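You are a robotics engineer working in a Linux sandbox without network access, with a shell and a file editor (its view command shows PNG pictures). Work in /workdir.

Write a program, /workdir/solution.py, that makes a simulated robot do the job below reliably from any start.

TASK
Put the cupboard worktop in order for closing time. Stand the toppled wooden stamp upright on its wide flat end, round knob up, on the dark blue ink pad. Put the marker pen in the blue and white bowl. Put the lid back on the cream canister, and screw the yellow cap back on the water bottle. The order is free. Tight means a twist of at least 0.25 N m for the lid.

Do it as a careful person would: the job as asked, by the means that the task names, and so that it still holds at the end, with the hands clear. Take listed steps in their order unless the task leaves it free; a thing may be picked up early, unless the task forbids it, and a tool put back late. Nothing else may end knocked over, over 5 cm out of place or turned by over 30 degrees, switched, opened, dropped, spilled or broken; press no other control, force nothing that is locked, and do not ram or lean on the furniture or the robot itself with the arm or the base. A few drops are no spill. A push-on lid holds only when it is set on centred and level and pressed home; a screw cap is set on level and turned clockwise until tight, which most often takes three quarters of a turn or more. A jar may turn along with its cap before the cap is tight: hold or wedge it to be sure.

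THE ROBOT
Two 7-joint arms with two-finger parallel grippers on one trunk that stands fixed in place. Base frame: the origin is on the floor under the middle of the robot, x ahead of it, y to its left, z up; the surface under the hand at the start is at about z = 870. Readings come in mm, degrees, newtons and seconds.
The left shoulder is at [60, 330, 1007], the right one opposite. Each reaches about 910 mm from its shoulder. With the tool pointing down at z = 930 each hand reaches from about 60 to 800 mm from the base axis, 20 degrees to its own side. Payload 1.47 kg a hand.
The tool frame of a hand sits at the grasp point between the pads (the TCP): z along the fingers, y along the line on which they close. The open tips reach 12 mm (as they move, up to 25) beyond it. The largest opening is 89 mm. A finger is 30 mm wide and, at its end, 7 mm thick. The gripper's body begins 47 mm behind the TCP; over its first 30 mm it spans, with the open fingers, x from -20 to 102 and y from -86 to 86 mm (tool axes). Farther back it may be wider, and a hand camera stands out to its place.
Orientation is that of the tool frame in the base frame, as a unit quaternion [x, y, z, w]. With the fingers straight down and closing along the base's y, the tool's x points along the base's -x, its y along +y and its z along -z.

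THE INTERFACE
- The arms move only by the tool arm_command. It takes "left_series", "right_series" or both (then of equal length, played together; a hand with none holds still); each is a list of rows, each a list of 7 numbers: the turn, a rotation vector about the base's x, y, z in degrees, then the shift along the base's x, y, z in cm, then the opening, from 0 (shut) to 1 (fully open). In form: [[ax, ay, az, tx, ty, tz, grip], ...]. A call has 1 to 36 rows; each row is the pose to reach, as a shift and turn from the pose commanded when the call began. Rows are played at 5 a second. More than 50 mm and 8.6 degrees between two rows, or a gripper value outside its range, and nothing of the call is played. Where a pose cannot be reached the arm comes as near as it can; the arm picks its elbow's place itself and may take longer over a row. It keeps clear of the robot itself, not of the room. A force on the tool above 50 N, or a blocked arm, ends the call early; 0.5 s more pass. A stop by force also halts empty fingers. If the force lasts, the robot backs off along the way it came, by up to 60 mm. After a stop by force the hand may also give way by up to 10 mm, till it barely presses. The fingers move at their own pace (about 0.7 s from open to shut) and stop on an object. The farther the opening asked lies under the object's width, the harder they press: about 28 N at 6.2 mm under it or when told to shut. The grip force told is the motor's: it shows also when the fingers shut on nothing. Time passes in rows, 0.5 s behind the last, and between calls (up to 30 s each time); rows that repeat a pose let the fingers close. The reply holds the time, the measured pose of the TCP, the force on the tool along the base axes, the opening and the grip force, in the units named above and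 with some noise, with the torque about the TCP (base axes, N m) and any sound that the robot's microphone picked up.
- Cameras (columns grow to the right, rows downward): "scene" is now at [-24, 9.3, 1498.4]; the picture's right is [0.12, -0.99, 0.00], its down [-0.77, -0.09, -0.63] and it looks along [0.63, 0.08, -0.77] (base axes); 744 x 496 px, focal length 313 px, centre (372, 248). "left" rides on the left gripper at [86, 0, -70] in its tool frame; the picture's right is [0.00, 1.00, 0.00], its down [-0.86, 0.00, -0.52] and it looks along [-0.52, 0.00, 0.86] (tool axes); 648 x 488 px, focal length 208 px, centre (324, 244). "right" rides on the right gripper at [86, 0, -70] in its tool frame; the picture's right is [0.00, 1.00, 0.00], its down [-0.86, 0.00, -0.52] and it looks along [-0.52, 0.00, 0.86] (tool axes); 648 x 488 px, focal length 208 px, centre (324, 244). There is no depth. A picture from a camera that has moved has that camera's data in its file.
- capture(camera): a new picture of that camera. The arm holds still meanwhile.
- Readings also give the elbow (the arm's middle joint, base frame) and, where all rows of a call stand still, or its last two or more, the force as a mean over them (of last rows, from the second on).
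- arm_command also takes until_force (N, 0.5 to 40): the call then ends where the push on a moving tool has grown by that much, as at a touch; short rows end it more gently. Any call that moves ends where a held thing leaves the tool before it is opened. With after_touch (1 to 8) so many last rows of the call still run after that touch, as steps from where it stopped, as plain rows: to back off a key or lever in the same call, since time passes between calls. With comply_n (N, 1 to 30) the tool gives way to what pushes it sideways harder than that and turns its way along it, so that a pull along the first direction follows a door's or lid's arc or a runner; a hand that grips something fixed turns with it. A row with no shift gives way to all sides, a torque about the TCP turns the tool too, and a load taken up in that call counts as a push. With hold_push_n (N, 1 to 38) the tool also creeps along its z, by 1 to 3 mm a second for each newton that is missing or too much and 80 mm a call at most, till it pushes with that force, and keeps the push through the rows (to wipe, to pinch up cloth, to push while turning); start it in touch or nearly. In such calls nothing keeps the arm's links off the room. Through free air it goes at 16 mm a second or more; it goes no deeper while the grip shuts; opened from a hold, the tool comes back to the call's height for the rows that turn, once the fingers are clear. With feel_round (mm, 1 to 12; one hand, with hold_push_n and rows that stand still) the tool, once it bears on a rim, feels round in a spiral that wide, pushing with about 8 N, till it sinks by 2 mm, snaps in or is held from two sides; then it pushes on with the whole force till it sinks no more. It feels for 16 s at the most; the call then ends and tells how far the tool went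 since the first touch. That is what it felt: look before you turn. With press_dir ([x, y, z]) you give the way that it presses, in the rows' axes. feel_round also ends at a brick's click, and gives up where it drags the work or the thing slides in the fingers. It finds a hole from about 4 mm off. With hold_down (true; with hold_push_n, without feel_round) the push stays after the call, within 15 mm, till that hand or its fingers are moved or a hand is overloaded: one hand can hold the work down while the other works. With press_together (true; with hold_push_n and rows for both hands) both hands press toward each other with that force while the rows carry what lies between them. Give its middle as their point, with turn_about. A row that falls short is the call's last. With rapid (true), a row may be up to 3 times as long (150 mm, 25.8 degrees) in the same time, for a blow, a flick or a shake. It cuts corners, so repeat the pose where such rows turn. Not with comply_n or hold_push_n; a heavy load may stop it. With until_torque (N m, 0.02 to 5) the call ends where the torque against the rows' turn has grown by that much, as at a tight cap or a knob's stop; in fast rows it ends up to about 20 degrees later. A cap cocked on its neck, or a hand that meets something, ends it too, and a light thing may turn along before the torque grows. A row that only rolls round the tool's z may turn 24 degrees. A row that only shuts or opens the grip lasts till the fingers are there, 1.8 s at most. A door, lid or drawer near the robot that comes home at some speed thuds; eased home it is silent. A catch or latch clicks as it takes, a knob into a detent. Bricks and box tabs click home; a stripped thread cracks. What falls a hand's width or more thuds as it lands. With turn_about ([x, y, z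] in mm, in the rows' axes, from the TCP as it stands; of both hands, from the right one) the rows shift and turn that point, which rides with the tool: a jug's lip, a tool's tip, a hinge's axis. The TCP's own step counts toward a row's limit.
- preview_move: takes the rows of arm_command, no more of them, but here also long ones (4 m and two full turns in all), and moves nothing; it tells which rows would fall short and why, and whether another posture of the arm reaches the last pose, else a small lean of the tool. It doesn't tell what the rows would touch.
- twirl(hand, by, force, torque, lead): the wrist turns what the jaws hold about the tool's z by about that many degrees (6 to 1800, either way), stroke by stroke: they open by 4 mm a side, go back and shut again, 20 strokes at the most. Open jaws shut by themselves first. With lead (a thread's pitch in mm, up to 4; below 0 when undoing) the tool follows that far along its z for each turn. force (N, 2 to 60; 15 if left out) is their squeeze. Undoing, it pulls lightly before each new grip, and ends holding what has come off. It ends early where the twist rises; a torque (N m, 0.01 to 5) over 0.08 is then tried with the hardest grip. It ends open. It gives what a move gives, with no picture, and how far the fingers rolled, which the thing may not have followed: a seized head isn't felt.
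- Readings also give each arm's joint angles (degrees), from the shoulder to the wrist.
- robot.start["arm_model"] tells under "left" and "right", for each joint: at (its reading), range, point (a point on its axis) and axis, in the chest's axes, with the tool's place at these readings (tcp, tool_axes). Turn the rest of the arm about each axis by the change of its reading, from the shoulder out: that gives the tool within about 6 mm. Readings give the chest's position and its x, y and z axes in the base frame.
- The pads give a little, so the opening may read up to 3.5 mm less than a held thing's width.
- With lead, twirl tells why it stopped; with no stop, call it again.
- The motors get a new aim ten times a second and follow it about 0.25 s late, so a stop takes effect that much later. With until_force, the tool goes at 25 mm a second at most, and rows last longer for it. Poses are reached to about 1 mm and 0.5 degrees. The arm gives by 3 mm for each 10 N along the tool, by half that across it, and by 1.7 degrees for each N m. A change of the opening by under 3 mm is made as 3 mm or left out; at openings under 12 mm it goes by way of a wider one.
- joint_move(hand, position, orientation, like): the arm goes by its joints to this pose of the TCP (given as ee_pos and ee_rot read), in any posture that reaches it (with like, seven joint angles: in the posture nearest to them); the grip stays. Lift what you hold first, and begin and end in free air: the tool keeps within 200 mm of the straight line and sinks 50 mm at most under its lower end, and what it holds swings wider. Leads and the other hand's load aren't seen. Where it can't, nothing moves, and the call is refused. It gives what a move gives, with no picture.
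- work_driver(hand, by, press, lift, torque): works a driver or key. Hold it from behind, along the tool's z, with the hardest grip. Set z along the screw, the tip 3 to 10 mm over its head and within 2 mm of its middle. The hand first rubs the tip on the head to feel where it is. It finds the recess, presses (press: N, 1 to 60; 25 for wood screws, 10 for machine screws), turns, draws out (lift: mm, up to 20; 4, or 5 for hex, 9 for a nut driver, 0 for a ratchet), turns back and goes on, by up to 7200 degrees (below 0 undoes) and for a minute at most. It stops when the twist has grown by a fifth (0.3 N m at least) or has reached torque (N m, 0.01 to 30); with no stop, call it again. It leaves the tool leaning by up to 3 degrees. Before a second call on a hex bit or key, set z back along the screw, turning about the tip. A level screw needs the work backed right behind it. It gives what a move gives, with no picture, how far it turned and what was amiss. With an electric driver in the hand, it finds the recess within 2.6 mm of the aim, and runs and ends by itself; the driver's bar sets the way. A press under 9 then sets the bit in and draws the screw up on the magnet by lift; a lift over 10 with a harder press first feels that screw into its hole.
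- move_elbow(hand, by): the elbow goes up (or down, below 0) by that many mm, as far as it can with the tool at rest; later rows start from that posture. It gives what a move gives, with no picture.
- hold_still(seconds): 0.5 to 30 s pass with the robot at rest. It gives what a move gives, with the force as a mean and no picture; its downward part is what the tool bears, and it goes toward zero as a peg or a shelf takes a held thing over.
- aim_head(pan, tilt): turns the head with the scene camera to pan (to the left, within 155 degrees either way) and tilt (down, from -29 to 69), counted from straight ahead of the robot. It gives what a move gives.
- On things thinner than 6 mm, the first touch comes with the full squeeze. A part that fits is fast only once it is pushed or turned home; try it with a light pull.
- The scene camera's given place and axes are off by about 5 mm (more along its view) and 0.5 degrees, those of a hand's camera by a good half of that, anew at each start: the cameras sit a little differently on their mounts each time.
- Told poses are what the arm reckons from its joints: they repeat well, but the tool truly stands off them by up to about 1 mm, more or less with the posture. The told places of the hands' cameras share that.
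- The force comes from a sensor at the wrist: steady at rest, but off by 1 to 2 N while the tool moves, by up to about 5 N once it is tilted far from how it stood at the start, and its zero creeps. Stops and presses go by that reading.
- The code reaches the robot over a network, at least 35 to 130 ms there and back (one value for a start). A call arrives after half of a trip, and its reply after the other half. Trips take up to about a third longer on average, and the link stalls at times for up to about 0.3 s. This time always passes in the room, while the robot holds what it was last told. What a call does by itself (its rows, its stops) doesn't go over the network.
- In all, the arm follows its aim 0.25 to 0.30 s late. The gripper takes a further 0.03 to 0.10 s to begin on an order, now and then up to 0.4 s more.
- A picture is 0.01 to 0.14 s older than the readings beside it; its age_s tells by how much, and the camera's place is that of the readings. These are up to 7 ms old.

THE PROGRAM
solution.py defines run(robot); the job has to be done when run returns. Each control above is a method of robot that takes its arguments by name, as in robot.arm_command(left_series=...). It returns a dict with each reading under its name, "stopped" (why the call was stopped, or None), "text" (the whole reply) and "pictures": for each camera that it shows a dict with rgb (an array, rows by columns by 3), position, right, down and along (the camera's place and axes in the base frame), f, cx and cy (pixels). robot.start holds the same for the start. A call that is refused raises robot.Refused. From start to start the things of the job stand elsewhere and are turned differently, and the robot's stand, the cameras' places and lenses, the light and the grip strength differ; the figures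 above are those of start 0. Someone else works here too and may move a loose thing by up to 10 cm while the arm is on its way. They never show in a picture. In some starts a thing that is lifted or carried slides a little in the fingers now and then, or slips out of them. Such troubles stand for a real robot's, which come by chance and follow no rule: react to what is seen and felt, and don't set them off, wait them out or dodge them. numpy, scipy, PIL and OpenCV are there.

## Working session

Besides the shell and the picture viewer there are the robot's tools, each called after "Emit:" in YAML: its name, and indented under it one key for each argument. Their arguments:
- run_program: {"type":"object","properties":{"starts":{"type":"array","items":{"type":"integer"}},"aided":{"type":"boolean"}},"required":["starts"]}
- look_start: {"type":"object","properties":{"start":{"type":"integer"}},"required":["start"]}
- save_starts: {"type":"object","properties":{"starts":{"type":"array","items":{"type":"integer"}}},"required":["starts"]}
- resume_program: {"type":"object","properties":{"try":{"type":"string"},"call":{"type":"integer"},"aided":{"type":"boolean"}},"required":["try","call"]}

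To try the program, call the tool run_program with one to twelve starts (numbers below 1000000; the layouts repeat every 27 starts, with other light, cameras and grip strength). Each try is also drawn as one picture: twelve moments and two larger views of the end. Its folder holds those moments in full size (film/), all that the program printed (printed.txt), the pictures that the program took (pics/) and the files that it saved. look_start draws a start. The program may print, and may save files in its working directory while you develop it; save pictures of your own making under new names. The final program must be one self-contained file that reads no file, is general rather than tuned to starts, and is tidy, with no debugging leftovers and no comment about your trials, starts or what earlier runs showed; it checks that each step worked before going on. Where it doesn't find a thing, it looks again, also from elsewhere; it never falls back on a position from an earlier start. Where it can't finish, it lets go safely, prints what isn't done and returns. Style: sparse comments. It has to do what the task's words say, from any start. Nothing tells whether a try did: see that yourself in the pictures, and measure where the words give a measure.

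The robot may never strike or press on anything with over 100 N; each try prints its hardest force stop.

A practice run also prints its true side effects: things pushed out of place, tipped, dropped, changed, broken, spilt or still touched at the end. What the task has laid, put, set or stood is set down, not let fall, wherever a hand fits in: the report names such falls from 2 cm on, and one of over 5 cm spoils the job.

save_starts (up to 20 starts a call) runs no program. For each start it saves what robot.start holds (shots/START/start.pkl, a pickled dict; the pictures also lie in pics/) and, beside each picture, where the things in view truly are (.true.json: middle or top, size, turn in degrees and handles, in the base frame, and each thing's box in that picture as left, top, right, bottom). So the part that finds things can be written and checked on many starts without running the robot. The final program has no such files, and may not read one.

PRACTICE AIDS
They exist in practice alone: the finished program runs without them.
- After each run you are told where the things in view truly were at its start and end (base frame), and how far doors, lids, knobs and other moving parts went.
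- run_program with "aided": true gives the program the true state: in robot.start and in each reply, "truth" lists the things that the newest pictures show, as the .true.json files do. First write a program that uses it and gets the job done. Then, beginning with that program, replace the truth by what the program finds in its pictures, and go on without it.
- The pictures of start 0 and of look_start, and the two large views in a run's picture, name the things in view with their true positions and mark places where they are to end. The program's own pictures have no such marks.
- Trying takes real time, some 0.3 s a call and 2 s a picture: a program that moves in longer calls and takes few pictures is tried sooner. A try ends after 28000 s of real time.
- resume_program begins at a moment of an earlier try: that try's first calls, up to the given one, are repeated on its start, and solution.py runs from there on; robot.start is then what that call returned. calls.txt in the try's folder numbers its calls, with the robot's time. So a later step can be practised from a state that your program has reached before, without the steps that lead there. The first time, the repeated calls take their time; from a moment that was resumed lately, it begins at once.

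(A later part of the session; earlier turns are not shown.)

View /tmp/m.png

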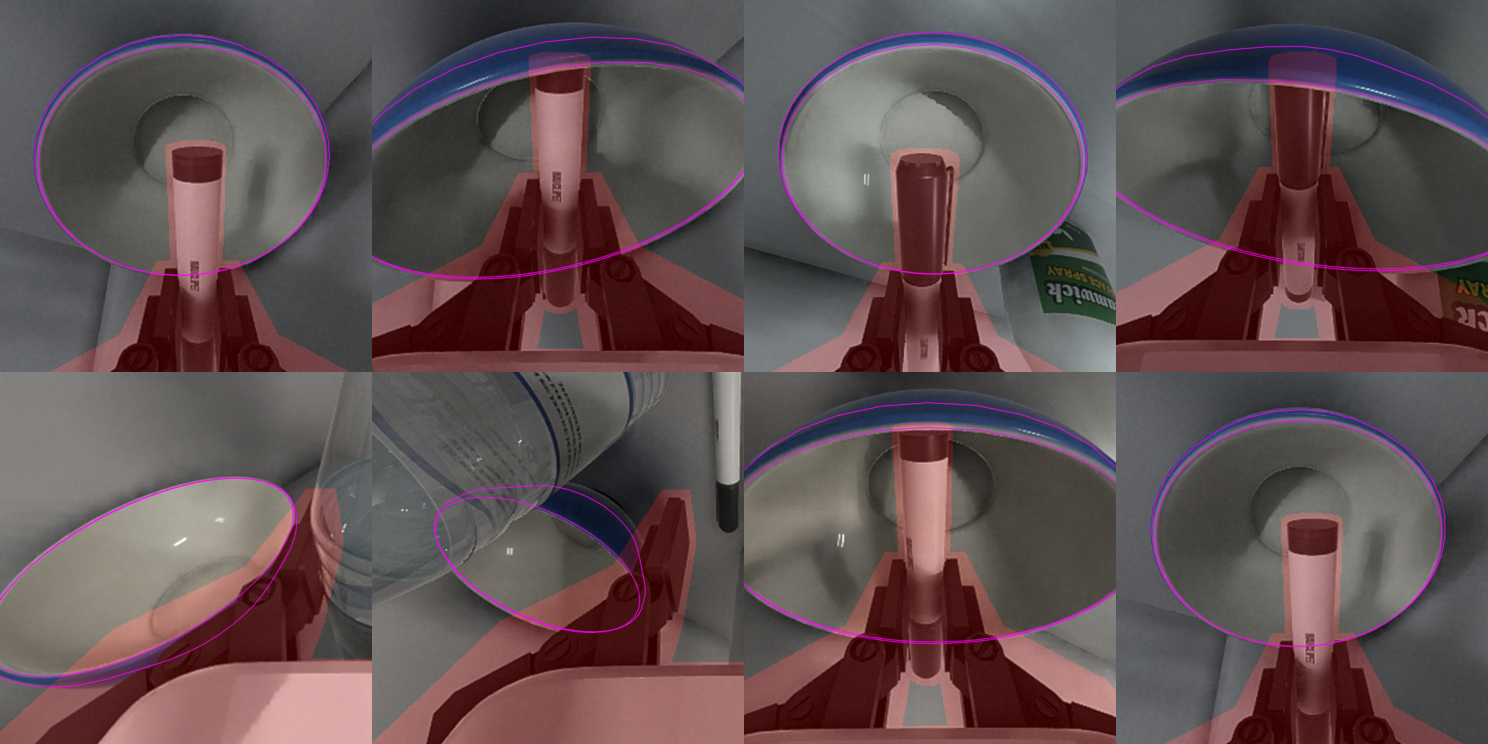

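```bash
cd /workdir && ls && ls dev runs && wc -l src/*.py && cat src/10_head.py src/20_things.py
```

```text
dev
pics
runs
shots
solution.py
src
start0
dev:
ba.py
base.py
build.sh
cs.py
cu.py
e1.py
e2.py
e3.py
ehead.py
fg.py
geo.py
kin.py
lay.py
log.py
lv.py
mont.py
pt.py
pv.py
rect.py
rs.py
summ.py
vl.py
vt.py
x1.py
x2.py
x3.py
x4.py

runs:
003_start0
004_start0
005_start0
006_start0
007_start0
008_start0
008_start21
008_start5
008_start8
009_start0
010_start0
011_start0
012_start0
013_start0
013_start8
014_start0
015_start0
015_start2
015_start3
015_start8
016_start0
017_start0
018_start0
  100 src/10_head.py
  101 src/20_things.py
  242 src/30_vision.py
  143 src/40_arm.py
  159 src/45_plan.py
  172 src/48_tasks.py
  284 src/50_worker.py
  301 src/60_jobs.py
 1502 total
"""Tidy the worktop: cap on the bottle, lid on the canister, pen in the bowl, stamp on the pad.

Lengths are in mm and angles in degrees, in the base frame unless named otherwise.
"""
from collections import namedtuple
from copy import copy
from itertools import product

import cv2
import numpy as np
from scipy.optimize import least_squares
from scipy.spatial.transform import Rotation

HANDS = ("left", "right")
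OTHER = {"left": "right", "right": "left"}
SIDE = {"left": 1.0, "right": -1.0}
TOP = 870.0
SPAN = 88.9
EX, EY, EZ = np.eye(3)
DOWN = np.diag([-1.0, 1.0, -1.0])


class Trouble(Exception):
    """A step did not work as it should."""


# ---------------------------------------------------------------- geometry

def spin(vector):
    return Rotation.from_rotvec(vector, degrees=True).as_matrix()


def turn_between(a, b):
    return Rotation.from_matrix(b @ np.swapaxes(a, -1, -2)).as_rotvec(degrees=True)


def heading(angle):
    return np.array([np.cos(np.radians(angle)), np.sin(np.radians(angle)), 0.0])


def bearing(vector):
    return np.degrees(np.arctan2(vector[1], vector[0]))


def wrap(angle):
    return (angle + 180.0) % 360.0 - 180.0


def ramp(x, low, high):
    return np.clip((x - low) / (high - low), 0.0, 1.0)


def apart(a, b):
    return float(np.hypot(a[0] - b[0], a[1] - b[1]))


def at_height(p, z):
    return np.array([p[0], p[1], z], float)


class Pose(namedtuple("Pose", "p R")):
    def __call__(self, points):
        return np.asarray(points, float) @ self.R.T + self.p

    def __matmul__(self, other):
        return Pose(self(other.p), self.R @ other.R)

    def inverse(self):
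        return Pose(-self.p @ self.R, self.R.T)

    def shifted(self, by):
        return Pose(self.p + by, self.R)

    def at_height(self, z):
        return Pose(at_height(self.p, z), self.R)

    @property
    def lean(self):
        return np.degrees(np.arccos(np.clip(self.R[2, 2], -1.0, 1.0)))


def tip_depth(opening):
    """How far the fingertips reach beyond the TCP at this opening."""
    return np.sqrt(55.0 ** 2 - (opening / 2 - 9.0) ** 2) - 30.0


def lathe(profile, n=48):
    angles = np.arange(n) * 360.0 / n
    return np.array([heading(a) * r + EZ * z for r, z in profile for a in angles])


def lattice(xs, ys, zs):
    return np.array(list(product(xs, ys, zs)), float)


def outward(points):
    flat = points * [1, 1, 0]
    return flat / np.linalg.norm(flat, axis=1, keepdims=True)


# ---------------------------------------------------------------- the things

# A cue is a set of points that show a colour (or lack it, with sign -1); an outline is a convex
# part whose edge is looked for. A rest is a way in which the thing can lie on a flat top.
Cue = namedtuple("Cue", "colour points sign normals", defaults=(1, None))
Outline = namedtuple("Outline", "colour points sign", defaults=(1,))
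Kind = namedtuple("Kind", "cues outlines symmetry rests solids")

STANDING = Pose(np.zeros(3), np.eye(3))
CAP_R, CAP_H = 15.6, 12.8
BOTTLE_R, BOTTLE_H, RING_H, CAP_SEAT = 32.0, 213.0, 199.4, 203.0
CANISTER_R, CANISTER_H = 53.0, 135.0
LID_R, LID_H, LID_CROWN, LID_SEAT = 56.0, 44.0, 25.0, 122.0
PAD_H = 13.0
PEN_R, PEN_HALF = 9.0, 67.5
BOWL_R, BOWL_H = 75.0, 68.0
BOWL_INSIDE = np.array([(0, 11), (28, 12), (42, 20), (55, 32), (65, 47), (72, 68)], float)
KNOB = np.array([0.0, 0.0, 61.0])
HOMES = {"cap": "bottle", "lid": "canister", "pen": "bowl", "stamp": "pad"}


def disc(radius, z):
    return np.vstack([lathe([(radius, z)], 14), lathe([(radius / 2, z)], 6)])


def wall(colour, profile, sink=0.0):
    points = lathe(profile, 20)
    return Cue(colour, points, 1, outward(points) - EZ * sink)


def along_x(points):
    return points[:, [2, 0, 1]]


KINDS = {
    "cap": Kind(
        [Cue("yellow", disc(11, 12)), Cue("yellow", lathe([(25, 7)], 16), -1)],
        [Outline("yellow", lathe([(CAP_R, 0), (CAP_R, 11.6), (14.8, CAP_H)]))],
        0, [STANDING], [("post", CAP_R, 0, CAP_H)]),
    "bottle": Kind(
        [wall("trace", [(15, RING_H)], -0.3), Cue("warm", lathe([(29, RING_H)], 16), -1),
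         Cue("water", lathe([(12, 112), (12, 126), (10, 140)], 5)),
         Cue("warm", lathe([(14, 70), (14, 105)], 5), -1)],
        [Outline("yellow", lathe([(15.7, RING_H - 2.1), (15.7, RING_H + 2.1)]))],
        0, [STANDING], [("post", BOTTLE_R, 0, 150), ("post", 25, 150, 175), ("post", 17, 175, 218)]),
    "canister": Kind(
        [Cue("inside", disc(44, CANISTER_H)), Cue("inside", lathe([(61, CANISTER_H)], 20), -1)],
        [Outline("inside", lathe([(51.3, CANISTER_H - 1.2)]))],
        0, [STANDING], [("post", CANISTER_R, 0, CANISTER_H)]),
    "lid": Kind(
        [Cue("cream", lathe([(46, 20), (34, 22)], 12)), Cue("wood", disc(5, 39))],
        [Outline("cream", lathe([(54.9, -0.5), (55, 14.5), (53.3, 18), (49.3, 20.6)])),
         Outline("wood", lathe([(8.6, 34.6), (11.1, 38.6), (8.6, 42.6)], 24))],
        0, [STANDING], [("post", LID_R, 0, LID_CROWN), ("post", 11, LID_CROWN, LID_H)]),
    "pad": Kind(
        [Cue("navy", lattice((-43, -22, 0, 22, 43), (-28, -10, 10, 28), [PAD_H])),
         Cue("navy", np.vstack([lattice((-40, -20, 0, 20, 40), (-44, 44), [8]),
                                lattice((-59, 59), (-26, -9, 9, 26), [8])]), -1)],
        [Outline("navy", lattice((-49.1, 49.1), (-34, 34), (1.5, 10)))],
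        180, [STANDING], [("box", (-50, -35, 0), (50, 35, PAD_H))]),
    "bowl": Kind(
        [wall("blue", [(68, 48), (73, 60)], 0.6), Cue("ivory", disc(55, BOWL_H)),
         Cue("ivory", lathe([(88, BOWL_H)], 20), -1)],
        [Outline("blue", lathe([(44, 17), (58, 30), (68, 46), (BOWL_R, BOWL_H - 1)])),
         Outline("ivory", lathe([(73, BOWL_H - 0.5)]))],
        0, [STANDING], [("shell", BOWL_INSIDE)]),
    "pen": Kind(
        [Cue("dark", lattice((23, 33, 43, 53, 62), (-4, 4), [0])),
         Cue("light", lattice((-54, -42, -30, -18, -6, 8), (-3, 3), [2])),
         Cue("dark", np.vstack([lattice((25, 42, 60), (-19, 19), [0]), [[80, 0, 0]]]), -1),
         Cue("light", lattice((-50, -25, 0), (-16, 16), [0]), -1)],
        [Outline("black", along_x(lathe([(9, 19), (9, 66)], 12))),
         Outline("black", along_x(lathe([(8.2, -67), (8.2, -59)], 12)))],
        360, [Pose(EZ * PEN_R, np.eye(3))], [("box", (-PEN_HALF, -9, -9), (PEN_HALF, 9, 9))]),
    "stamp": Kind(
        [Cue("wood", np.vstack([lattice((-9, 0, 9), [0], (55, 66)), lattice([0], [0], (28, 40))])),
         Cue("wood", lattice((-27, 27), (-10, 0, 10), (8, 16))),
         Cue("wood", np.vstack([lattice((-24, 24), [0], (48, 62, 76)), lattice((-12, 12), [0], [90]),
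                                lattice((-40, 40), [0], (5, 15))]), -1)],
        [Outline("wood", lattice((-29.4, 29.4), (-13.6, 13.6), (3.7, 16.4))),
         Outline("wood", lathe([(7.6, 38), (14.7, 57), (15, 63), (13.3, 69), (7.5, 74), (1, 76.3)], 16))],
        360, [Pose(EZ * 16, spin(EX * 90)), STANDING, Pose(EZ * 31, spin(EY * 104))],
        [("box", (-31, -16, 0), (31, 16, 18)), ("box", (-15, -15, 18), (15, 15, 78))]),
    "spray": Kind(
        [Cue("green", lattice((-5, 5), [0], (216, 226))),
         Cue("leafy", lattice((-36, -18, 0, 18, 36), [0], (20, 42, 64))),
         Cue("leafy", lattice((-72, 72), [0], (30, 60)), -1),
         Cue("pale", lattice((-15, 0, 15), [0], (125, 145, 165)))],
        [], 180, [STANDING],
        [("box", (-52, -32, 0), (52, 32, 150)), ("box", (-66, -24, 150), (66, 24, 272))]),
    "roll": Kind(
        [Cue("wrapper", lattice((-80, -55, -28, 0, 28, 55, 80), (-14, 0, 14), [28])),
         Cue("green", lattice((-60, -30, 0, 30, 60), (-20, 0, 20), [28])),
         Cue("wrapper", np.vstack([lattice((-60, 0, 60), (-44, 44), [28]), lattice((-110, 110), [0], [28])]), -1)],
        [], 180, [STANDING], [("box", (-97, -28, 0), (97, 28, 56))]),
    "fingers": Kind(
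        [], [Outline("black", np.vstack([lattice((-15.4, 14), [side * 44.95], (11.8, -18)),
                                         lattice([14], [side * 52.7], (11.8, 2))])) for side in (-1, 1)], 0, [], []),
}
```

```bash
cd /workdir && cat src/30_vision.py
```

```text
# ---------------------------------------------------------------- vision

def colour_layers(rgb):
    """Soft masks of the colours that matter, balanced on the grey top and walls."""
    image = cv2.GaussianBlur(np.asarray(rgb, np.float32), (0, 0), 0.7)
    grey = image[::4, ::4].reshape(-1, 3) + 1.0
    grey = grey[(grey.mean(1) > 45) & (grey.mean(1) < 220)]
    tint = np.log(grey / grey.mean(1, keepdims=True))
    cast = np.median(tint, 0)
    for width in (0.06, 0.03, 0.02):
        near = np.abs(tint - cast).max(1) < width
        cast = np.median(tint[near], 0) if near.any() else cast
    image = image / (np.exp(cast) * np.median(grey.mean(1))).astype(np.float32)
    log = np.log(image + 0.06)
    red, blue, shine = log[..., 0] - log[..., 1], log[..., 2] - log[..., 1], image.mean(2)
    small = cv2.resize(np.clip(shine * 100, 0, 255).astype(np.uint8), None, fx=0.25, fy=0.25)
    around = cv2.resize(cv2.medianBlur(small, 21), shine.shape[::-1]).astype(np.float32) / 100
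    contrast = shine / (around + 0.01)
    plain = ramp(np.hypot(red, blue), 0.22, 0.12)
    green = ramp(red, -0.15, -0.35) * ramp(blue, -0.1, -0.3)
    warm = ramp(red, -0.08, 0.0)
    dark = ramp(contrast, 0.7, 0.42) * plain
    yellow = ramp(blue, -0.11, -0.42) * warm * ramp(-blue - 2.0 * red, -0.03, 0.05)
    return {
        "yellow": yellow,
        "trace": cv2.blur(cv2.dilate(yellow, np.ones((3, 3))), (3, 3)),
        "warm": ramp(blue, -0.16, -0.3),
        "water": 0.15 + 0.85 * ramp(blue - red, 0.02, 0.09) * ramp(blue, 0.3, 0.2) * ramp(blue, -0.06, -0.02),
        "leafy": cv2.dilate(green, np.ones((5, 5))),
        "wood": ramp(red, 0.07, 0.17) * ramp(blue, -0.1, -0.24) * ramp(2.6 * red + blue, 0.0, 0.1),
        "navy": ramp(blue, 0.13, 0.3) * ramp(red, -0.4, -0.25),
        "blue": ramp(blue, 0.15, 0.35) * ramp(red, -0.12, -0.32),
        "cream": ramp(blue, -0.04, -0.095) * ramp(blue, -0.27, -0.19) * ramp(shine, 0.3, 0.45),
        "ivory": ramp(cv2.GaussianBlur(blue, (0, 0), 0.8), -0.012, -0.052) * ramp(blue, -0.27, -0.19),
        "inside": np.maximum(ramp(blue, -0.15, -0.26) * ramp(red, 0.04, 0.1) * ramp(shine, 0.95, 0.7),
                             ramp(shine, 0.25, 0.15)),
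        "pale": ramp(shine, 0.5, 0.9) * plain,
        "light": ramp(contrast, 0.95, 1.25) * plain,
        "wrapper": np.maximum(green, dark),
        "green": green,
        "dark": dark,
        "black": 2.0 - 2.0 * np.minimum(shine, 1.5),
    }


def sample(image, uv, border=0.0):
    flat = np.nan_to_num(uv.reshape(-1, 2), nan=-9.0).clip(-9, 9999).astype(np.float32) - 0.5
    count = len(flat)
    grid = np.resize(flat, (-(-count // 1000), 1000, 2))
    values = cv2.remap(image, grid, None, cv2.INTER_LINEAR, borderValue=border)
    return values.ravel()[:count].reshape(uv.shape[:-1])


class View:
    """A picture with its camera; `mount` corrects the camera's told place (shift, turn)."""

    def __init__(self, camera, picture, mount):
        self.camera, self.mount, self.focal = camera, mount, picture["f"]
        self.centre = np.array([picture["cx"], picture["cy"]])
        axes = np.array([picture["right"], picture["down"], picture["along"]], float).T
        self.told = Pose(np.array(picture["position"], float), Rotation.from_matrix(axes).as_matrix())
        self.layers = colour_layers(picture["rgb"])
        self.free = np.ones(picture["rgb"].shape[:2], np.float32)

    def hiding(self, parts):
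        """The same view, but for what these convex sets of points cover."""
        hidden = np.zeros(self.free.shape, np.uint8)
        for part in parts:
            uv = self.pixels(part)
            uv = uv[np.isfinite(uv[:, 0])].clip(-3000, 3000)
            if len(uv) > 2:
                cv2.fillConvexPoly(hidden, cv2.convexHull(uv.astype(np.int32)), 1)
        view = copy(self)
        view.free = self.free * (1 - cv2.dilate(hidden, np.ones((9, 9), np.uint8)))
        return view

    def eye(self, mount=None):
        mount = self.mount if mount is None else mount
        return self.told @ Pose(mount[:3], spin(mount[3:]))

    def pixels(self, points, mount=None):
        eye = self.eye(mount)
        local = (points - eye.p) @ eye.R
        depth = np.where(local[..., 2:] > 5, local[..., 2:], np.nan)
        return self.centre + self.focal * local[..., :2] / depth


def support(cues, places, turns, views):
    """How well each view bears out each pose, from 0 to 1; NaN where it does not show the place."""
    table = np.ones((len(views), len(places)))
    for cue in cues:
        points = places[:, None] + cue.points @ np.swapaxes(turns, 1, 2)
        for row, view in zip(table, views):
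            uv = view.pixels(points)
            wanted = np.ones(points.shape[:2])
            if cue.normals is not None:
                ray = view.eye().p - points
                facing = np.sum(ray * (cue.normals @ np.swapaxes(turns, 1, 2)), 2)
                wanted = (facing > 0.1 * np.linalg.norm(ray, axis=2)) * 1.0
            weight = wanted * sample(view.free, uv)
            share = np.sum(weight * sample(view.layers[cue.colour], uv), 1) / (weight.sum(1) + 1e-6)
            share = share if cue.sign > 0 else (1.0 - share) ** 2
            row *= np.where(weight.sum(1) > 0.5 * wanted.sum(1), share, np.where(wanted.any(1), np.nan, 0.35))
    return table


def agreement(table):
    """The views' joint support, the best counting most as glare or other things may spoil some; and their weight."""
    ranked = -np.sort(-np.sqrt(table), 0)
    weights = 0.62 ** np.arange(len(table))[:, None] * np.isfinite(ranked)
    return np.nansum(ranked * weights, 0) / (0.5 + 0.5 * np.maximum(weights.sum(0), 1)), weights.sum(0)


def score(name, pose, views):
    value, seen = agreement(support(KINDS[name].cues, pose.p[None], pose.R[None], views))
    return float(value[0] * (0.5 + 0.5 / max(seen[0], 1))), bool(seen[0])


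def search(name, views, area, floor, room):
    """The best pose of a thing that rests at height `floor` within area (x0, x1, y0, y1), where room is left."""
    kind = KINDS[name]
    step = 4.0 if kind.symmetry == 0 else 7.0
    grid = lattice(np.arange(area[0], area[1], step), np.arange(area[2], area[3], step), [floor])
    yaws = np.arange(0, max(kind.symmetry, 1), 15.0)
    found = []
    for rest in kind.rests:
        first = kind.cues[0]
        anchor = rest(first.points.mean(0))
        spots = grid + EZ * anchor[2]
        if kind.symmetry == 0:
            hint = support([first._replace(points=first.points[::2], normals=None)],
                           grid + rest.p, rest.R[None], views)
        else:
            blot = Cue(first.colour, lathe([(5, 0)], 5))
            hint = support([blot], spots, np.eye(3)[None], views)
        hint = agreement(hint)[0]
        order = np.argsort(-hint)[:6000 if kind.symmetry == 0 else 1500]
        spots = spots[order[hint[order] > 0.15]]
        spots = spots[room.gap(spots * [1, 1, 0] + EZ * (floor + 6), 0) > 2]
        if not len(spots):
            continue

        def rate(spots, yaws):
            turns = spin(yaws[:, None] * EZ)
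            places = spots + turns @ (rest.p - anchor)
            return agreement(support(kind.cues, places, turns @ rest.R, views))[0], places, turns @ rest.R

        tried, angles = np.repeat(spots, len(yaws), 0), np.tile(yaws, len(spots))
        values = rate(tried, angles)[0]
        for _ in range(4):
            best = np.argmax(values)
            spot, yaw = tried[best], angles[best]
            for size in (3.0, 1.5):
                steps = lattice(*[np.arange(-2, 3) * size] * 2, np.arange(-2, 3) * size * 1.5 * bool(kind.symmetry))
                fine, places, turns = rate(spot + steps * [1, 1, 0], yaw + steps[:, 2])
                k = np.argmax(fine)
                spot, yaw = spot + steps[k] * [1, 1, 0], yaw + steps[k, 2]
            found.append((fine[k], Pose(places[k], turns[k])))
            values[np.linalg.norm(tried - tried[best], axis=1) < 20] = -1
    return max(found, key=lambda item: item[0])[1] if found else None


def edges(outline, pose, view, reach):
    """Model points on the outline, their image normals, and where the picture has that edge."""
    uv = view.pixels(pose(outline.points))
    if not np.isfinite(uv).all():
        return None
    ring = cv2.convexHull(uv.astype(np.float32), returnPoints=False).ravel()
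    ring = np.append(ring, ring[0])
    run = np.r_[0, np.cumsum(np.linalg.norm(np.diff(uv[ring], axis=0), axis=1))]
    count = int(np.clip(run[-1] / 3, 8, 60))
    marks = (np.arange(count) + 0.5) * run[-1] / count
    side = np.searchsorted(run, marks) - 1
    part = ((marks - run[side]) / np.diff(run)[side])[:, None]
    points = outline.points[ring[side]] * (1 - part) + outline.points[ring[side + 1]] * part
    tangent = uv[ring[side + 1]] - uv[ring[side]]
    normal = tangent[:, ::-1] * [1, -1] / np.linalg.norm(tangent, axis=1, keepdims=True)
    spot = view.pixels(pose(points))
    normal *= np.sign(np.sum(normal * (spot - uv.mean(0)), 1, keepdims=True))
    reach = np.clip(reach * view.focal / np.linalg.norm(pose.p - view.told.p), 2.0, 25.0)
    offsets = np.arange(-reach - 1.5, reach + 1.6, 0.25)
    line = spot[:, None] + offsets[:, None] * normal[:, None]
    profile = sample(view.layers[outline.colour], line) * outline.sign
    clear = sample(view.free, line)
    drop = (profile[:, :-12] - profile[:, 12:]) * (np.minimum(clear[:, :-12], clear[:, 12:]) > 0.99)
    middle = offsets[6:-6]
    best = np.argmax(drop * (1 - 0.4 * (middle / reach) ** 2), 1)
    rows = np.arange(count)
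    slope = np.maximum(-np.diff(profile, axis=1), 0)[rows[:, None], best[:, None] + np.arange(12)]
    offset = offsets[best] + 0.25 * (slope @ (np.arange(12) + 0.5)) / (slope.sum(1) + 1e-9)
    good = drop[rows, best] > 0.4
    level = np.sum(normal * spot, 1) + offset
    return points[good], normal[good], level[good], np.sum(sample(view.free, spot) > 0.99)


def fit(poses, views, slack=(50, 50, 0, 0, 0, 30), cameras=(), reaches=(8, 4, 2)):
    """Fits the things' outlines to the edges seen, and with them the mounts of the named cameras.

    slack says how far each part of a pose (shift, turn) may be off. Returns the poses and, for
    each, the share of its outline that was found in place.
    """
    names = list(poses)
    slack = np.array(slack, float)
    free = [np.flatnonzero(slack * [1, 1, 1, 1, 1, bool(KINDS[n].symmetry)]) for n in names]
    cuts = np.cumsum([len(f) for f in free] + [6] * len(cameras))
    mounts = [next(v.mount for v in views if v.camera == c) for c in cameras]
    spread = np.concatenate([slack[f] for f in free] + [[3, 3, 3, 0.4, 0.4, 0.4]] * len(cameras))
    x = np.concatenate([np.zeros(len(f)) for f in free] + mounts)

    def unpack(x):
        pieces, moved = np.split(x, cuts[:-1]), {}
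        for name, index, piece in zip(names, free, pieces):
            change = np.zeros(6)
            change[index] = piece
            moved[name] = Pose(poses[name].p + change[:3], spin(change[3:]) @ poses[name].R)
        return moved, dict(zip(cameras, pieces[len(names):]))

    def misses(x):
        moved, mount = unpack(x)
        return [np.sum(normal * view.pixels(moved[name](points), mount.get(view.camera)), 1) - level
                for name, view, (points, normal, level, _) in seen]

    def cost(x):
        miss = np.nan_to_num(np.concatenate(misses(x)))
        return np.r_[miss / np.sqrt(1 + np.abs(miss) / soft), x / spread]

    for reach in reaches:
        moved, soft = unpack(x)[0], reach / 8
        seen = [(n, v, edges(o, moved[n], v, reach)) for n in names for v in views for o in KINDS[n].outlines]
        seen = [item for item in seen if item[2] is not None]
        if not seen:
            return poses, dict.fromkeys(names, 0.0)
        x = least_squares(cost, x, x_scale=np.minimum(spread, 3), diff_step=None, max_nfev=12).x
        for mount, new in zip(mounts, unpack(x)[1].values()):
            mount[:] = new
    hits, total = dict.fromkeys(names, 0), dict.fromkeys(names, 1)
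    for (name, _, found), miss in zip(seen, misses(x)):
        hits[name] += np.sum(np.abs(miss) < 1.2)
        total[name] += found[3]
    return unpack(x)[0], {n: hits[n] / total[n] for n in names}
```

```bash
cd /workdir && cat src/40_arm.py src/45_plan.py
```

```text
# ---------------------------------------------------------------- the robot's body

def gripper_parts(opening):
    """Convex parts of a gripper in its tool frame, as its own camera sees them."""
    half, tip = opening / 2, tip_depth(opening)
    parts = [lattice((-30, 27), (-52, 52), (-48, -66))]
    for s in (-1, 1):
        pad = lattice((-15, 15), (s * half, s * (half + 8)), [tip])
        heel = lattice((-15, 15), (s * half, s * (half + 16)), [tip - 40])
        joint = lattice((-15, 15), (s * (half + 2), s * (half + 40)), [tip - 58])
        root = lattice((-15, 15), (s * 10, s * (half / 2 + 66)), [-80])
        parts += [np.vstack(pair) for pair in ((pad, heel), (heel, joint), (joint, root))]
    return parts


def finger_corners(opening):
    half = opening / 2 + 7
    return lattice((-15, 15), (-half, half), [tip_depth(opening)])


def gripper_balls(opening):
    """Balls (x, y, z, radius) in the tool frame that cover a gripper; the fingertips come first."""
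    half, tip = opening / 2, tip_depth(opening)
    rows = [(x, s * (half + 3.5), tip - 5, 5) for s in (-1, 1) for x in (-10, 0, 10)]
    for s in (-1, 1):
        rows += [(-7, s * (half + 6), tip - 19, 9), (7, s * (half + 6), tip - 19, 9),
                 (0, s * (half + 9), tip - 38, 16), (0, s * (half + 26), tip - 60, 16),
                 (0, s * (half / 2 + 48), -76, 17), (0, s * 25, -72, 26), (0, s * 17, -106, 38)]
    rows += [(86, 0, -70, 24), (62, 0, -100, 18), (0, 0, -150, 43), (0, 0, -195, 46), (0, 0, -242, 48)]
    return np.array(rows, float)


def solid_distance(solid, points):
    if solid[0] == "box":
        return np.linalg.norm(np.maximum(np.maximum(solid[1] - points, points - solid[2]), 0), axis=-1)
    out, up = np.hypot(points[..., 0], points[..., 1]), points[..., 2]
    if solid[0] == "post":
        return np.hypot(np.maximum(out - solid[1], 0), np.maximum(np.maximum(solid[2] - up, up - solid[3]), 0))
    gaps = []
    for (r0, z0), (r1, z1) in zip(solid[1][:-1], solid[1][1:]):
        t = np.clip(((out - r0) * (r1 - r0) + (up - z0) * (z1 - z0)) / ((r1 - r0) ** 2 + (z1 - z0) ** 2), 0, 1)
        gaps.append(np.hypot(out - r0 - t * (r1 - r0), up - z0 - t * (z1 - z0)))
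    return np.min(gaps, 0)


def cover(name):
    """Balls that cover a thing while it is carried."""
    if name == "lid":
        return np.c_[lathe([(40, 14)], 8), np.full(8, 19.0)]
    if name == "pen":
        return np.c_[lattice(np.linspace(-59, 59, 8), [0], [0]), np.full(8, 10.0)]
    if name == "stamp":
        return np.array([(-17, 0, 12, 19), (17, 0, 12, 19), (0, 0, 61, 16)], float)
    return np.array([(0, 0, 10, CAP_R)])


class Room:
    """What an arm has to keep clear of."""

    def __init__(self, things, wall=np.inf, balls=np.zeros((0, 4))):
        self.things, self.wall, self.balls = things, wall, balls

    def gap(self, points, radii, skip=()):
        gap = np.minimum(self.wall - points[..., 0], 740 - np.abs(points[..., 1]))
        gap = np.minimum(gap, np.hypot(points[..., 0] + 70, points[..., 1]) - 90)
        for name, pose in self.things.items():
            near = np.linalg.norm(points - pose.p, axis=-1) < 400
            if name not in skip and near.any():
                local = pose.inverse()(points[near])
                gap[near] = np.min([gap[near]] + [solid_distance(s, local) for s in KINDS[name].solids], 0)
        flat, centres = points.reshape(-1, 3), self.balls[:, :3]
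        squares = (flat ** 2).sum(1)[:, None] + (centres ** 2).sum(1) - 2 * flat @ centres.T
        others = (np.sqrt(np.maximum(squares, 0)) - self.balls[:, 3]).min(1, initial=999).reshape(gap.shape)
        return np.minimum(gap, others - 8) - radii


class Arm:
    """Kinematics of one arm, for many postures at once."""

    def __init__(self, model, chest):
        self.home, self.limits = np.array(model["at"]), np.array(model["range"])
        self.points = chest(model["point"])
        self.axes = np.array(model["axis"]) @ chest.R.T
        self.axes /= np.linalg.norm(self.axes, axis=1, keepdims=True)
        self.tool = Pose(chest(model["tcp"]),
                         Rotation.from_matrix(chest.R @ np.array(model["tool_axes"]).T).as_matrix())
        self.cross = np.array([np.cross(axis, np.eye(3)).T for axis in self.axes])

    def chain(self, q):
        angles = np.radians(q - self.home)[..., None, None]
        turns = np.eye(3) + np.sin(angles) * self.cross + (1 - np.cos(angles)) * (self.cross @ self.cross)
        R, shift, points, axes = np.eye(3), np.zeros((len(q), 3)), [], []
        for i in range(7):
            points.append(R @ self.points[i] + shift)
            R = R @ turns[:, i]
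            axes.append(R @ self.axes[i])
            shift = points[-1] - R @ self.points[i]
        return R @ self.tool.p + shift, R @ self.tool.R, np.stack(points, 1), np.stack(axes, 1)

    def step(self, q, p, R, damping=4.0):
        """The smallest change of the joints toward a pose, as the controller makes it."""
        tcp, now, points, axes = self.chain(q)
        jacobian = np.concatenate([np.cross(axes, tcp[:, None] - points), 200 * axes], 2)
        error = np.c_[p - tcp, 200 * np.radians(turn_between(now, R))]
        square = np.swapaxes(jacobian, 1, 2) @ jacobian + damping * np.eye(6)
        return np.degrees(jacobian @ np.linalg.solve(square, error[..., None]))[..., 0], np.linalg.norm(error, axis=1)

    def postures(self, p, R, rng):
        """A posture for each pose, from scattered elbow-up guesses."""
        ahead = bearing((p - self.points[0]).T) * np.sign(self.axes[0, 2])
        q = rng.uniform([-40, -30, -45, 70, -150, 10, -170], [40, 30, 45, 150, 150, 110, 170], (len(p), 7))
        q[:, 0] += ahead
        for i in range(36):
            change = self.step(q, p, R, 2000.0 if i < 20 else 4.0)[0]
            q += change * np.minimum(1, 25 / (np.abs(change).max(1, keepdims=True) + 1e-9))
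            q[:, 4::2] = wrap(q[:, 4::2])
            q[:, :4] = np.clip(q[:, :4], self.limits[:4, 0], self.limits[:4, 1])
        return q

    def reach(self, p, R):
        """How far from the shoulder the wrist has to be at the least."""
        away = p - 247 * R[..., 2] - self.points[0]
        along = np.sum(away * R[..., 2], -1)
        return np.hypot(along, np.sqrt(np.maximum(np.sum(away ** 2, -1) - along ** 2, 0)) - 76)

    @staticmethod
    def links(points, axes):
        """Centres and radii of balls that cover the arm from its shoulder to its wrist."""
        shoulder, elbow, wrist = points[:, 1], points[:, 3], points[:, 4]
        line = axes[:, 4] * np.sum((wrist - elbow) * axes[:, 4], 1, keepdims=True)
        centres = [shoulder + (elbow - shoulder) * t for t in (0.0, 0.35, 0.7, 1.0)]
        centres += [wrist - line * t for t in (0.82, 0.62, 0.42, 0.22)]
        centres += [wrist + axes[:, 5] * d for d in (-30, 30)]
        return np.stack(centres, 1), np.array([80, 75, 72, 72, 56, 52, 52, 54, 48, 48], float)

    def balls(self, q, opening):
        tcp, R, points, axes = self.chain(np.array([q], float))
        centres, radii = self.links(points, axes)
        hand = gripper_balls(opening)
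        base = [(*(self.points[0] - EZ * d), 66) for d in (80, 160)]
        return np.vstack([np.c_[centres[0], radii], np.c_[Pose(tcp[0], R[0])(hand[:, :3]), hand[:, 3]], base])


# ---------------------------------------------------------------- planning

# A route is a list of tool poses, of which the first is approached from above. A plan leads there:
# `lead` lists the poses on the way and `posture`, if not None, is a move by the joints after its first.
Plan = namedtuple("Plan", "cost hand key lead posture final")
Task = namedtuple("Task", "options route opening touch load", defaults=((), None))
HIGH = TOP + 345.0


def stack(routes):
    return np.array([[w.p for w in r] for r in routes]), np.array([[w.R for w in r] for r in routes])


def subdivide(places, turns, size=30.0):
    """The poses along straight legs, for many routes of equal length."""
    yield places[:, 0], turns[:, 0]
    for i in range(places.shape[1] - 1):
        shift, turn = places[:, i + 1] - places[:, i], turn_between(turns[:, i], turns[:, i + 1])
        count = int(np.ceil(max(np.linalg.norm(shift, axis=1).max() / size,
                                np.linalg.norm(turn, axis=1).max() * 2.5 / size)))
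        for t in np.arange(1, count + 1) / max(count, 1):
            yield places[:, i] + shift * t, spin(turn * t) @ turns[:, i]


def hand_gap(room, task, p, R):
    """The room that is left round the gripper and its load; fingertips may come nearer."""
    balls = gripper_balls(task.opening)
    points = p[:, None] + balls[:, :3] @ np.swapaxes(R, 1, 2)
    gap = np.minimum(room.gap(points, balls[:, 3], task.touch), points[..., 2] - balls[:, 3] - TOP + 3)
    gap[:, :6] += 3
    gap = gap.min(1)
    if task.load is not None:
        points = p[:, None] + task.load[:, :3] @ np.swapaxes(R, 1, 2)
        gap = np.minimum(gap, room.gap(points, task.load[:, 3], (*task.touch, "bowl")).min(1) + 3)
    return gap


def body_gap(arm, room, task, q):
    tcp, R, points, axes = arm.chain(q)
    centres, radii = arm.links(points, axes)
    links = np.minimum(room.gap(centres[:, 3:], radii[3:]), centres[:, 3:, 2] - radii[3:] - TOP - 10).min(1)
    hand = tcp[:, None] + np.array([(0, 0, -20), (0, 0, -110), (86, 0, -70), (0, 0, -210)]) @ np.swapaxes(R, 1, 2)
    own = np.concatenate([centres[:, :3], centres[:, :1] - EZ * 110], 1)
    folded = np.linalg.norm(np.concatenate([hand, centres[:, -2:]], 1)[:, :, None] - own[:, None], axis=3)
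    return np.minimum(np.minimum(links - 6, folded.min((1, 2)) - 138), hand_gap(room, task, tcp, R))


def tightness(gap):
    return np.where(gap < 2, np.inf, 60 * np.exp(-np.maximum(gap, 0) / 7))


def rehearse(arm, room, task, q, routes, grace=0):
    """Follows routes from postures q: the cost of each (infinite if it fails) and its last posture.

    For the first `grace` steps, leaving a tight place is allowed.
    """
    places, turns = stack(routes)
    # A leg of about half a turn might be taken either way round.
    half_turn = (np.sum(turns[:, 1:] * turns[:, :-1], (2, 3)) < -0.96).any(1)
    cost, worst, ease = np.where(half_turn, np.inf, 0.0), np.full(len(q), 99.0), np.full(len(q), 99.0)
    alive, q = np.arange(len(q)), q.copy()
    for count, (p, R) in enumerate(subdivide(places, turns)):
        moved = 0
        for _ in range(3):
            change, error = arm.step(q[alive], p[alive], R[alive])
            q[alive] += change
            moved = moved + change
        gap = body_gap(arm, room, task, q[alive])
        margin = np.minimum(q[alive] - arm.limits[:, 0], arm.limits[:, 1] - q[alive]).min(1)
        if count == 0:
            first_gap, first_margin = gap.min(), margin.min()
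        if count < grace:
            gap, margin = gap + max(0, 12 - first_gap), margin + max(0, 8 - first_margin)
        worst[alive], ease[alive] = np.minimum(worst[alive], gap), np.minimum(ease[alive], margin)
        cost[alive] += (0.006 * np.abs(moved).sum(1) + 0.02 * np.maximum(np.abs(moved).max(1) - 14, 0) ** 2
                        + 1.5 * np.exp(-np.maximum(gap, 0) / 12))
        failed = (gap < 2) | (margin < 3) | (error > 1.0)
        cost[alive[failed]] = np.inf
        alive = alive[~failed]
        if not len(alive):
            break
    twisted = 0.05 * np.abs(q[:, 2]) + 0.15 * np.maximum(np.abs(q[:, 1]) - 50, 0)
    return cost + tightness(worst) + 25 * np.exp(-np.maximum(ease, 0) / 9) + twisted, q


def swing_cost(arm, room, task, start, goals):
    """The cost of going to each posture by the joints."""
    path = start + np.linspace(0, 1, 16)[:, None, None] * (goals - start)
    gap = body_gap(arm, room, task, path.reshape(-1, 7)).reshape(16, -1).min(0)
    tcp = arm.chain(path.reshape(-1, 7))[0].reshape(16, -1, 3)
    stray = np.linalg.norm(tcp - np.linspace(tcp[0], tcp[-1], 16), axis=2).max(0)
    sink = np.minimum(tcp[0, :, 2], tcp[-1, :, 2]) - tcp[..., 2].min(0)
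    cost = tightness(gap - 8) + 0.012 * np.abs(goals - start).sum(1)
    return np.where((stray < 170) & (sink < 40), cost, np.inf)


def shortlist(arm, room, task):
    """The options whose routes are in reach and leave room for the hand, the best first."""
    routes = [task.route(key) for _, key in task.options]
    if not routes:
        return []
    cost = np.array([c for c, _ in task.options], float)
    gap, reach = np.full(len(cost), 99.0), np.zeros(len(cost))
    for p, R in subdivide(*stack(routes), size=20.0):
        gap, reach = np.minimum(gap, hand_gap(room, task, p, R)), np.maximum(reach, arm.reach(p, R))
    rank = cost + tightness(gap) + np.where(reach > 642, np.inf, 0.25 * np.maximum(reach - 590, 0))
    return [(rank[i], cost[i], task.options[i][1], routes[i]) for i in np.argsort(rank) if np.isfinite(rank[i])]


def aloft(arm, pose, z):
    """A pose lifted to height z, and drawn in toward the shoulder as far as the reach demands."""
    spots = at_height(pose.p, max(z, pose.p[2])) - np.arange(0, 300, 10)[:, None] * heading(
        bearing(pose.p - arm.points[0]))
    return Pose(spots[np.argmax(arm.reach(spots, pose.R) <= max(610, arm.reach(*pose)))], pose.R)


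def plan(hand, arm, room, task, q=None):
    """The best way from posture q to one of a task's routes, or None; without q, the best route."""
    rng = np.random.default_rng(0)
    listed, best = shortlist(arm, room, task), None
    if q is not None:
        here = Pose(*(part[0] for part in arm.chain(q[None])[:2]))
        raised = aloft(arm, here, HIGH)
        rise, risen = rehearse(arm, room, task, q[None], [[here, raised]], 3)
    for first in range(0, min(len(listed), 240), 24):
        batch = listed[first:first + 24]
        if best and batch[0][0] > best.cost - 15:
            break
        tries = [item for item in batch for _ in range(10)]
        ways = [way for *_, route in batch for way in [[aloft(arm, route[0], HIGH), *route]] * 10]
        places, turns = stack(ways)
        postures = arm.postures(places[:, 0], turns[:, 0], rng)
        costs, finals = rehearse(arm, room, task, postures, ways)
        costs += [item[1] for item in tries]
        fine = np.isfinite(costs)
        if q is not None and fine.any():
            costs[fine] += swing_cost(arm, room, task, risen[0], postures[fine])
            costs += rise[0] / 3 + (4 if task.load is None else 25)
        k = np.argmin(costs)
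        lead = None if q is None else [raised, *ways[k][:2]]
        plans = [Plan(costs[k], hand, tries[k][2], lead, postures[k], finals[k])]
        if q is not None:
            tries, ways = list(product(batch, (0, 60, 130, 210, 300))), []
            for (*_, route), lift in tries:
                level = max(here.p[2], route[0].p[2])
                level = max(level, min(level + lift, HIGH + 40))
                ways.append([here, aloft(arm, here, level), aloft(arm, route[0], level), *route])
            costs, finals = rehearse(arm, room, task, np.tile(q, (len(ways), 1)), ways, 3)
            costs += [item[1] + lift * (0.005 if task.load is None else 0.02) for item, lift in tries]
            k = np.argmin(costs)
            plans.append(Plan(costs[k], hand, tries[k][0][2], ways[k][1:4], None, finals[k]))
        best = cheapest(plans + [best])
    return best


def cheapest(plans):
    return min((p for p in plans if p and np.isfinite(p.cost)), key=lambda p: p.cost, default=None)
```

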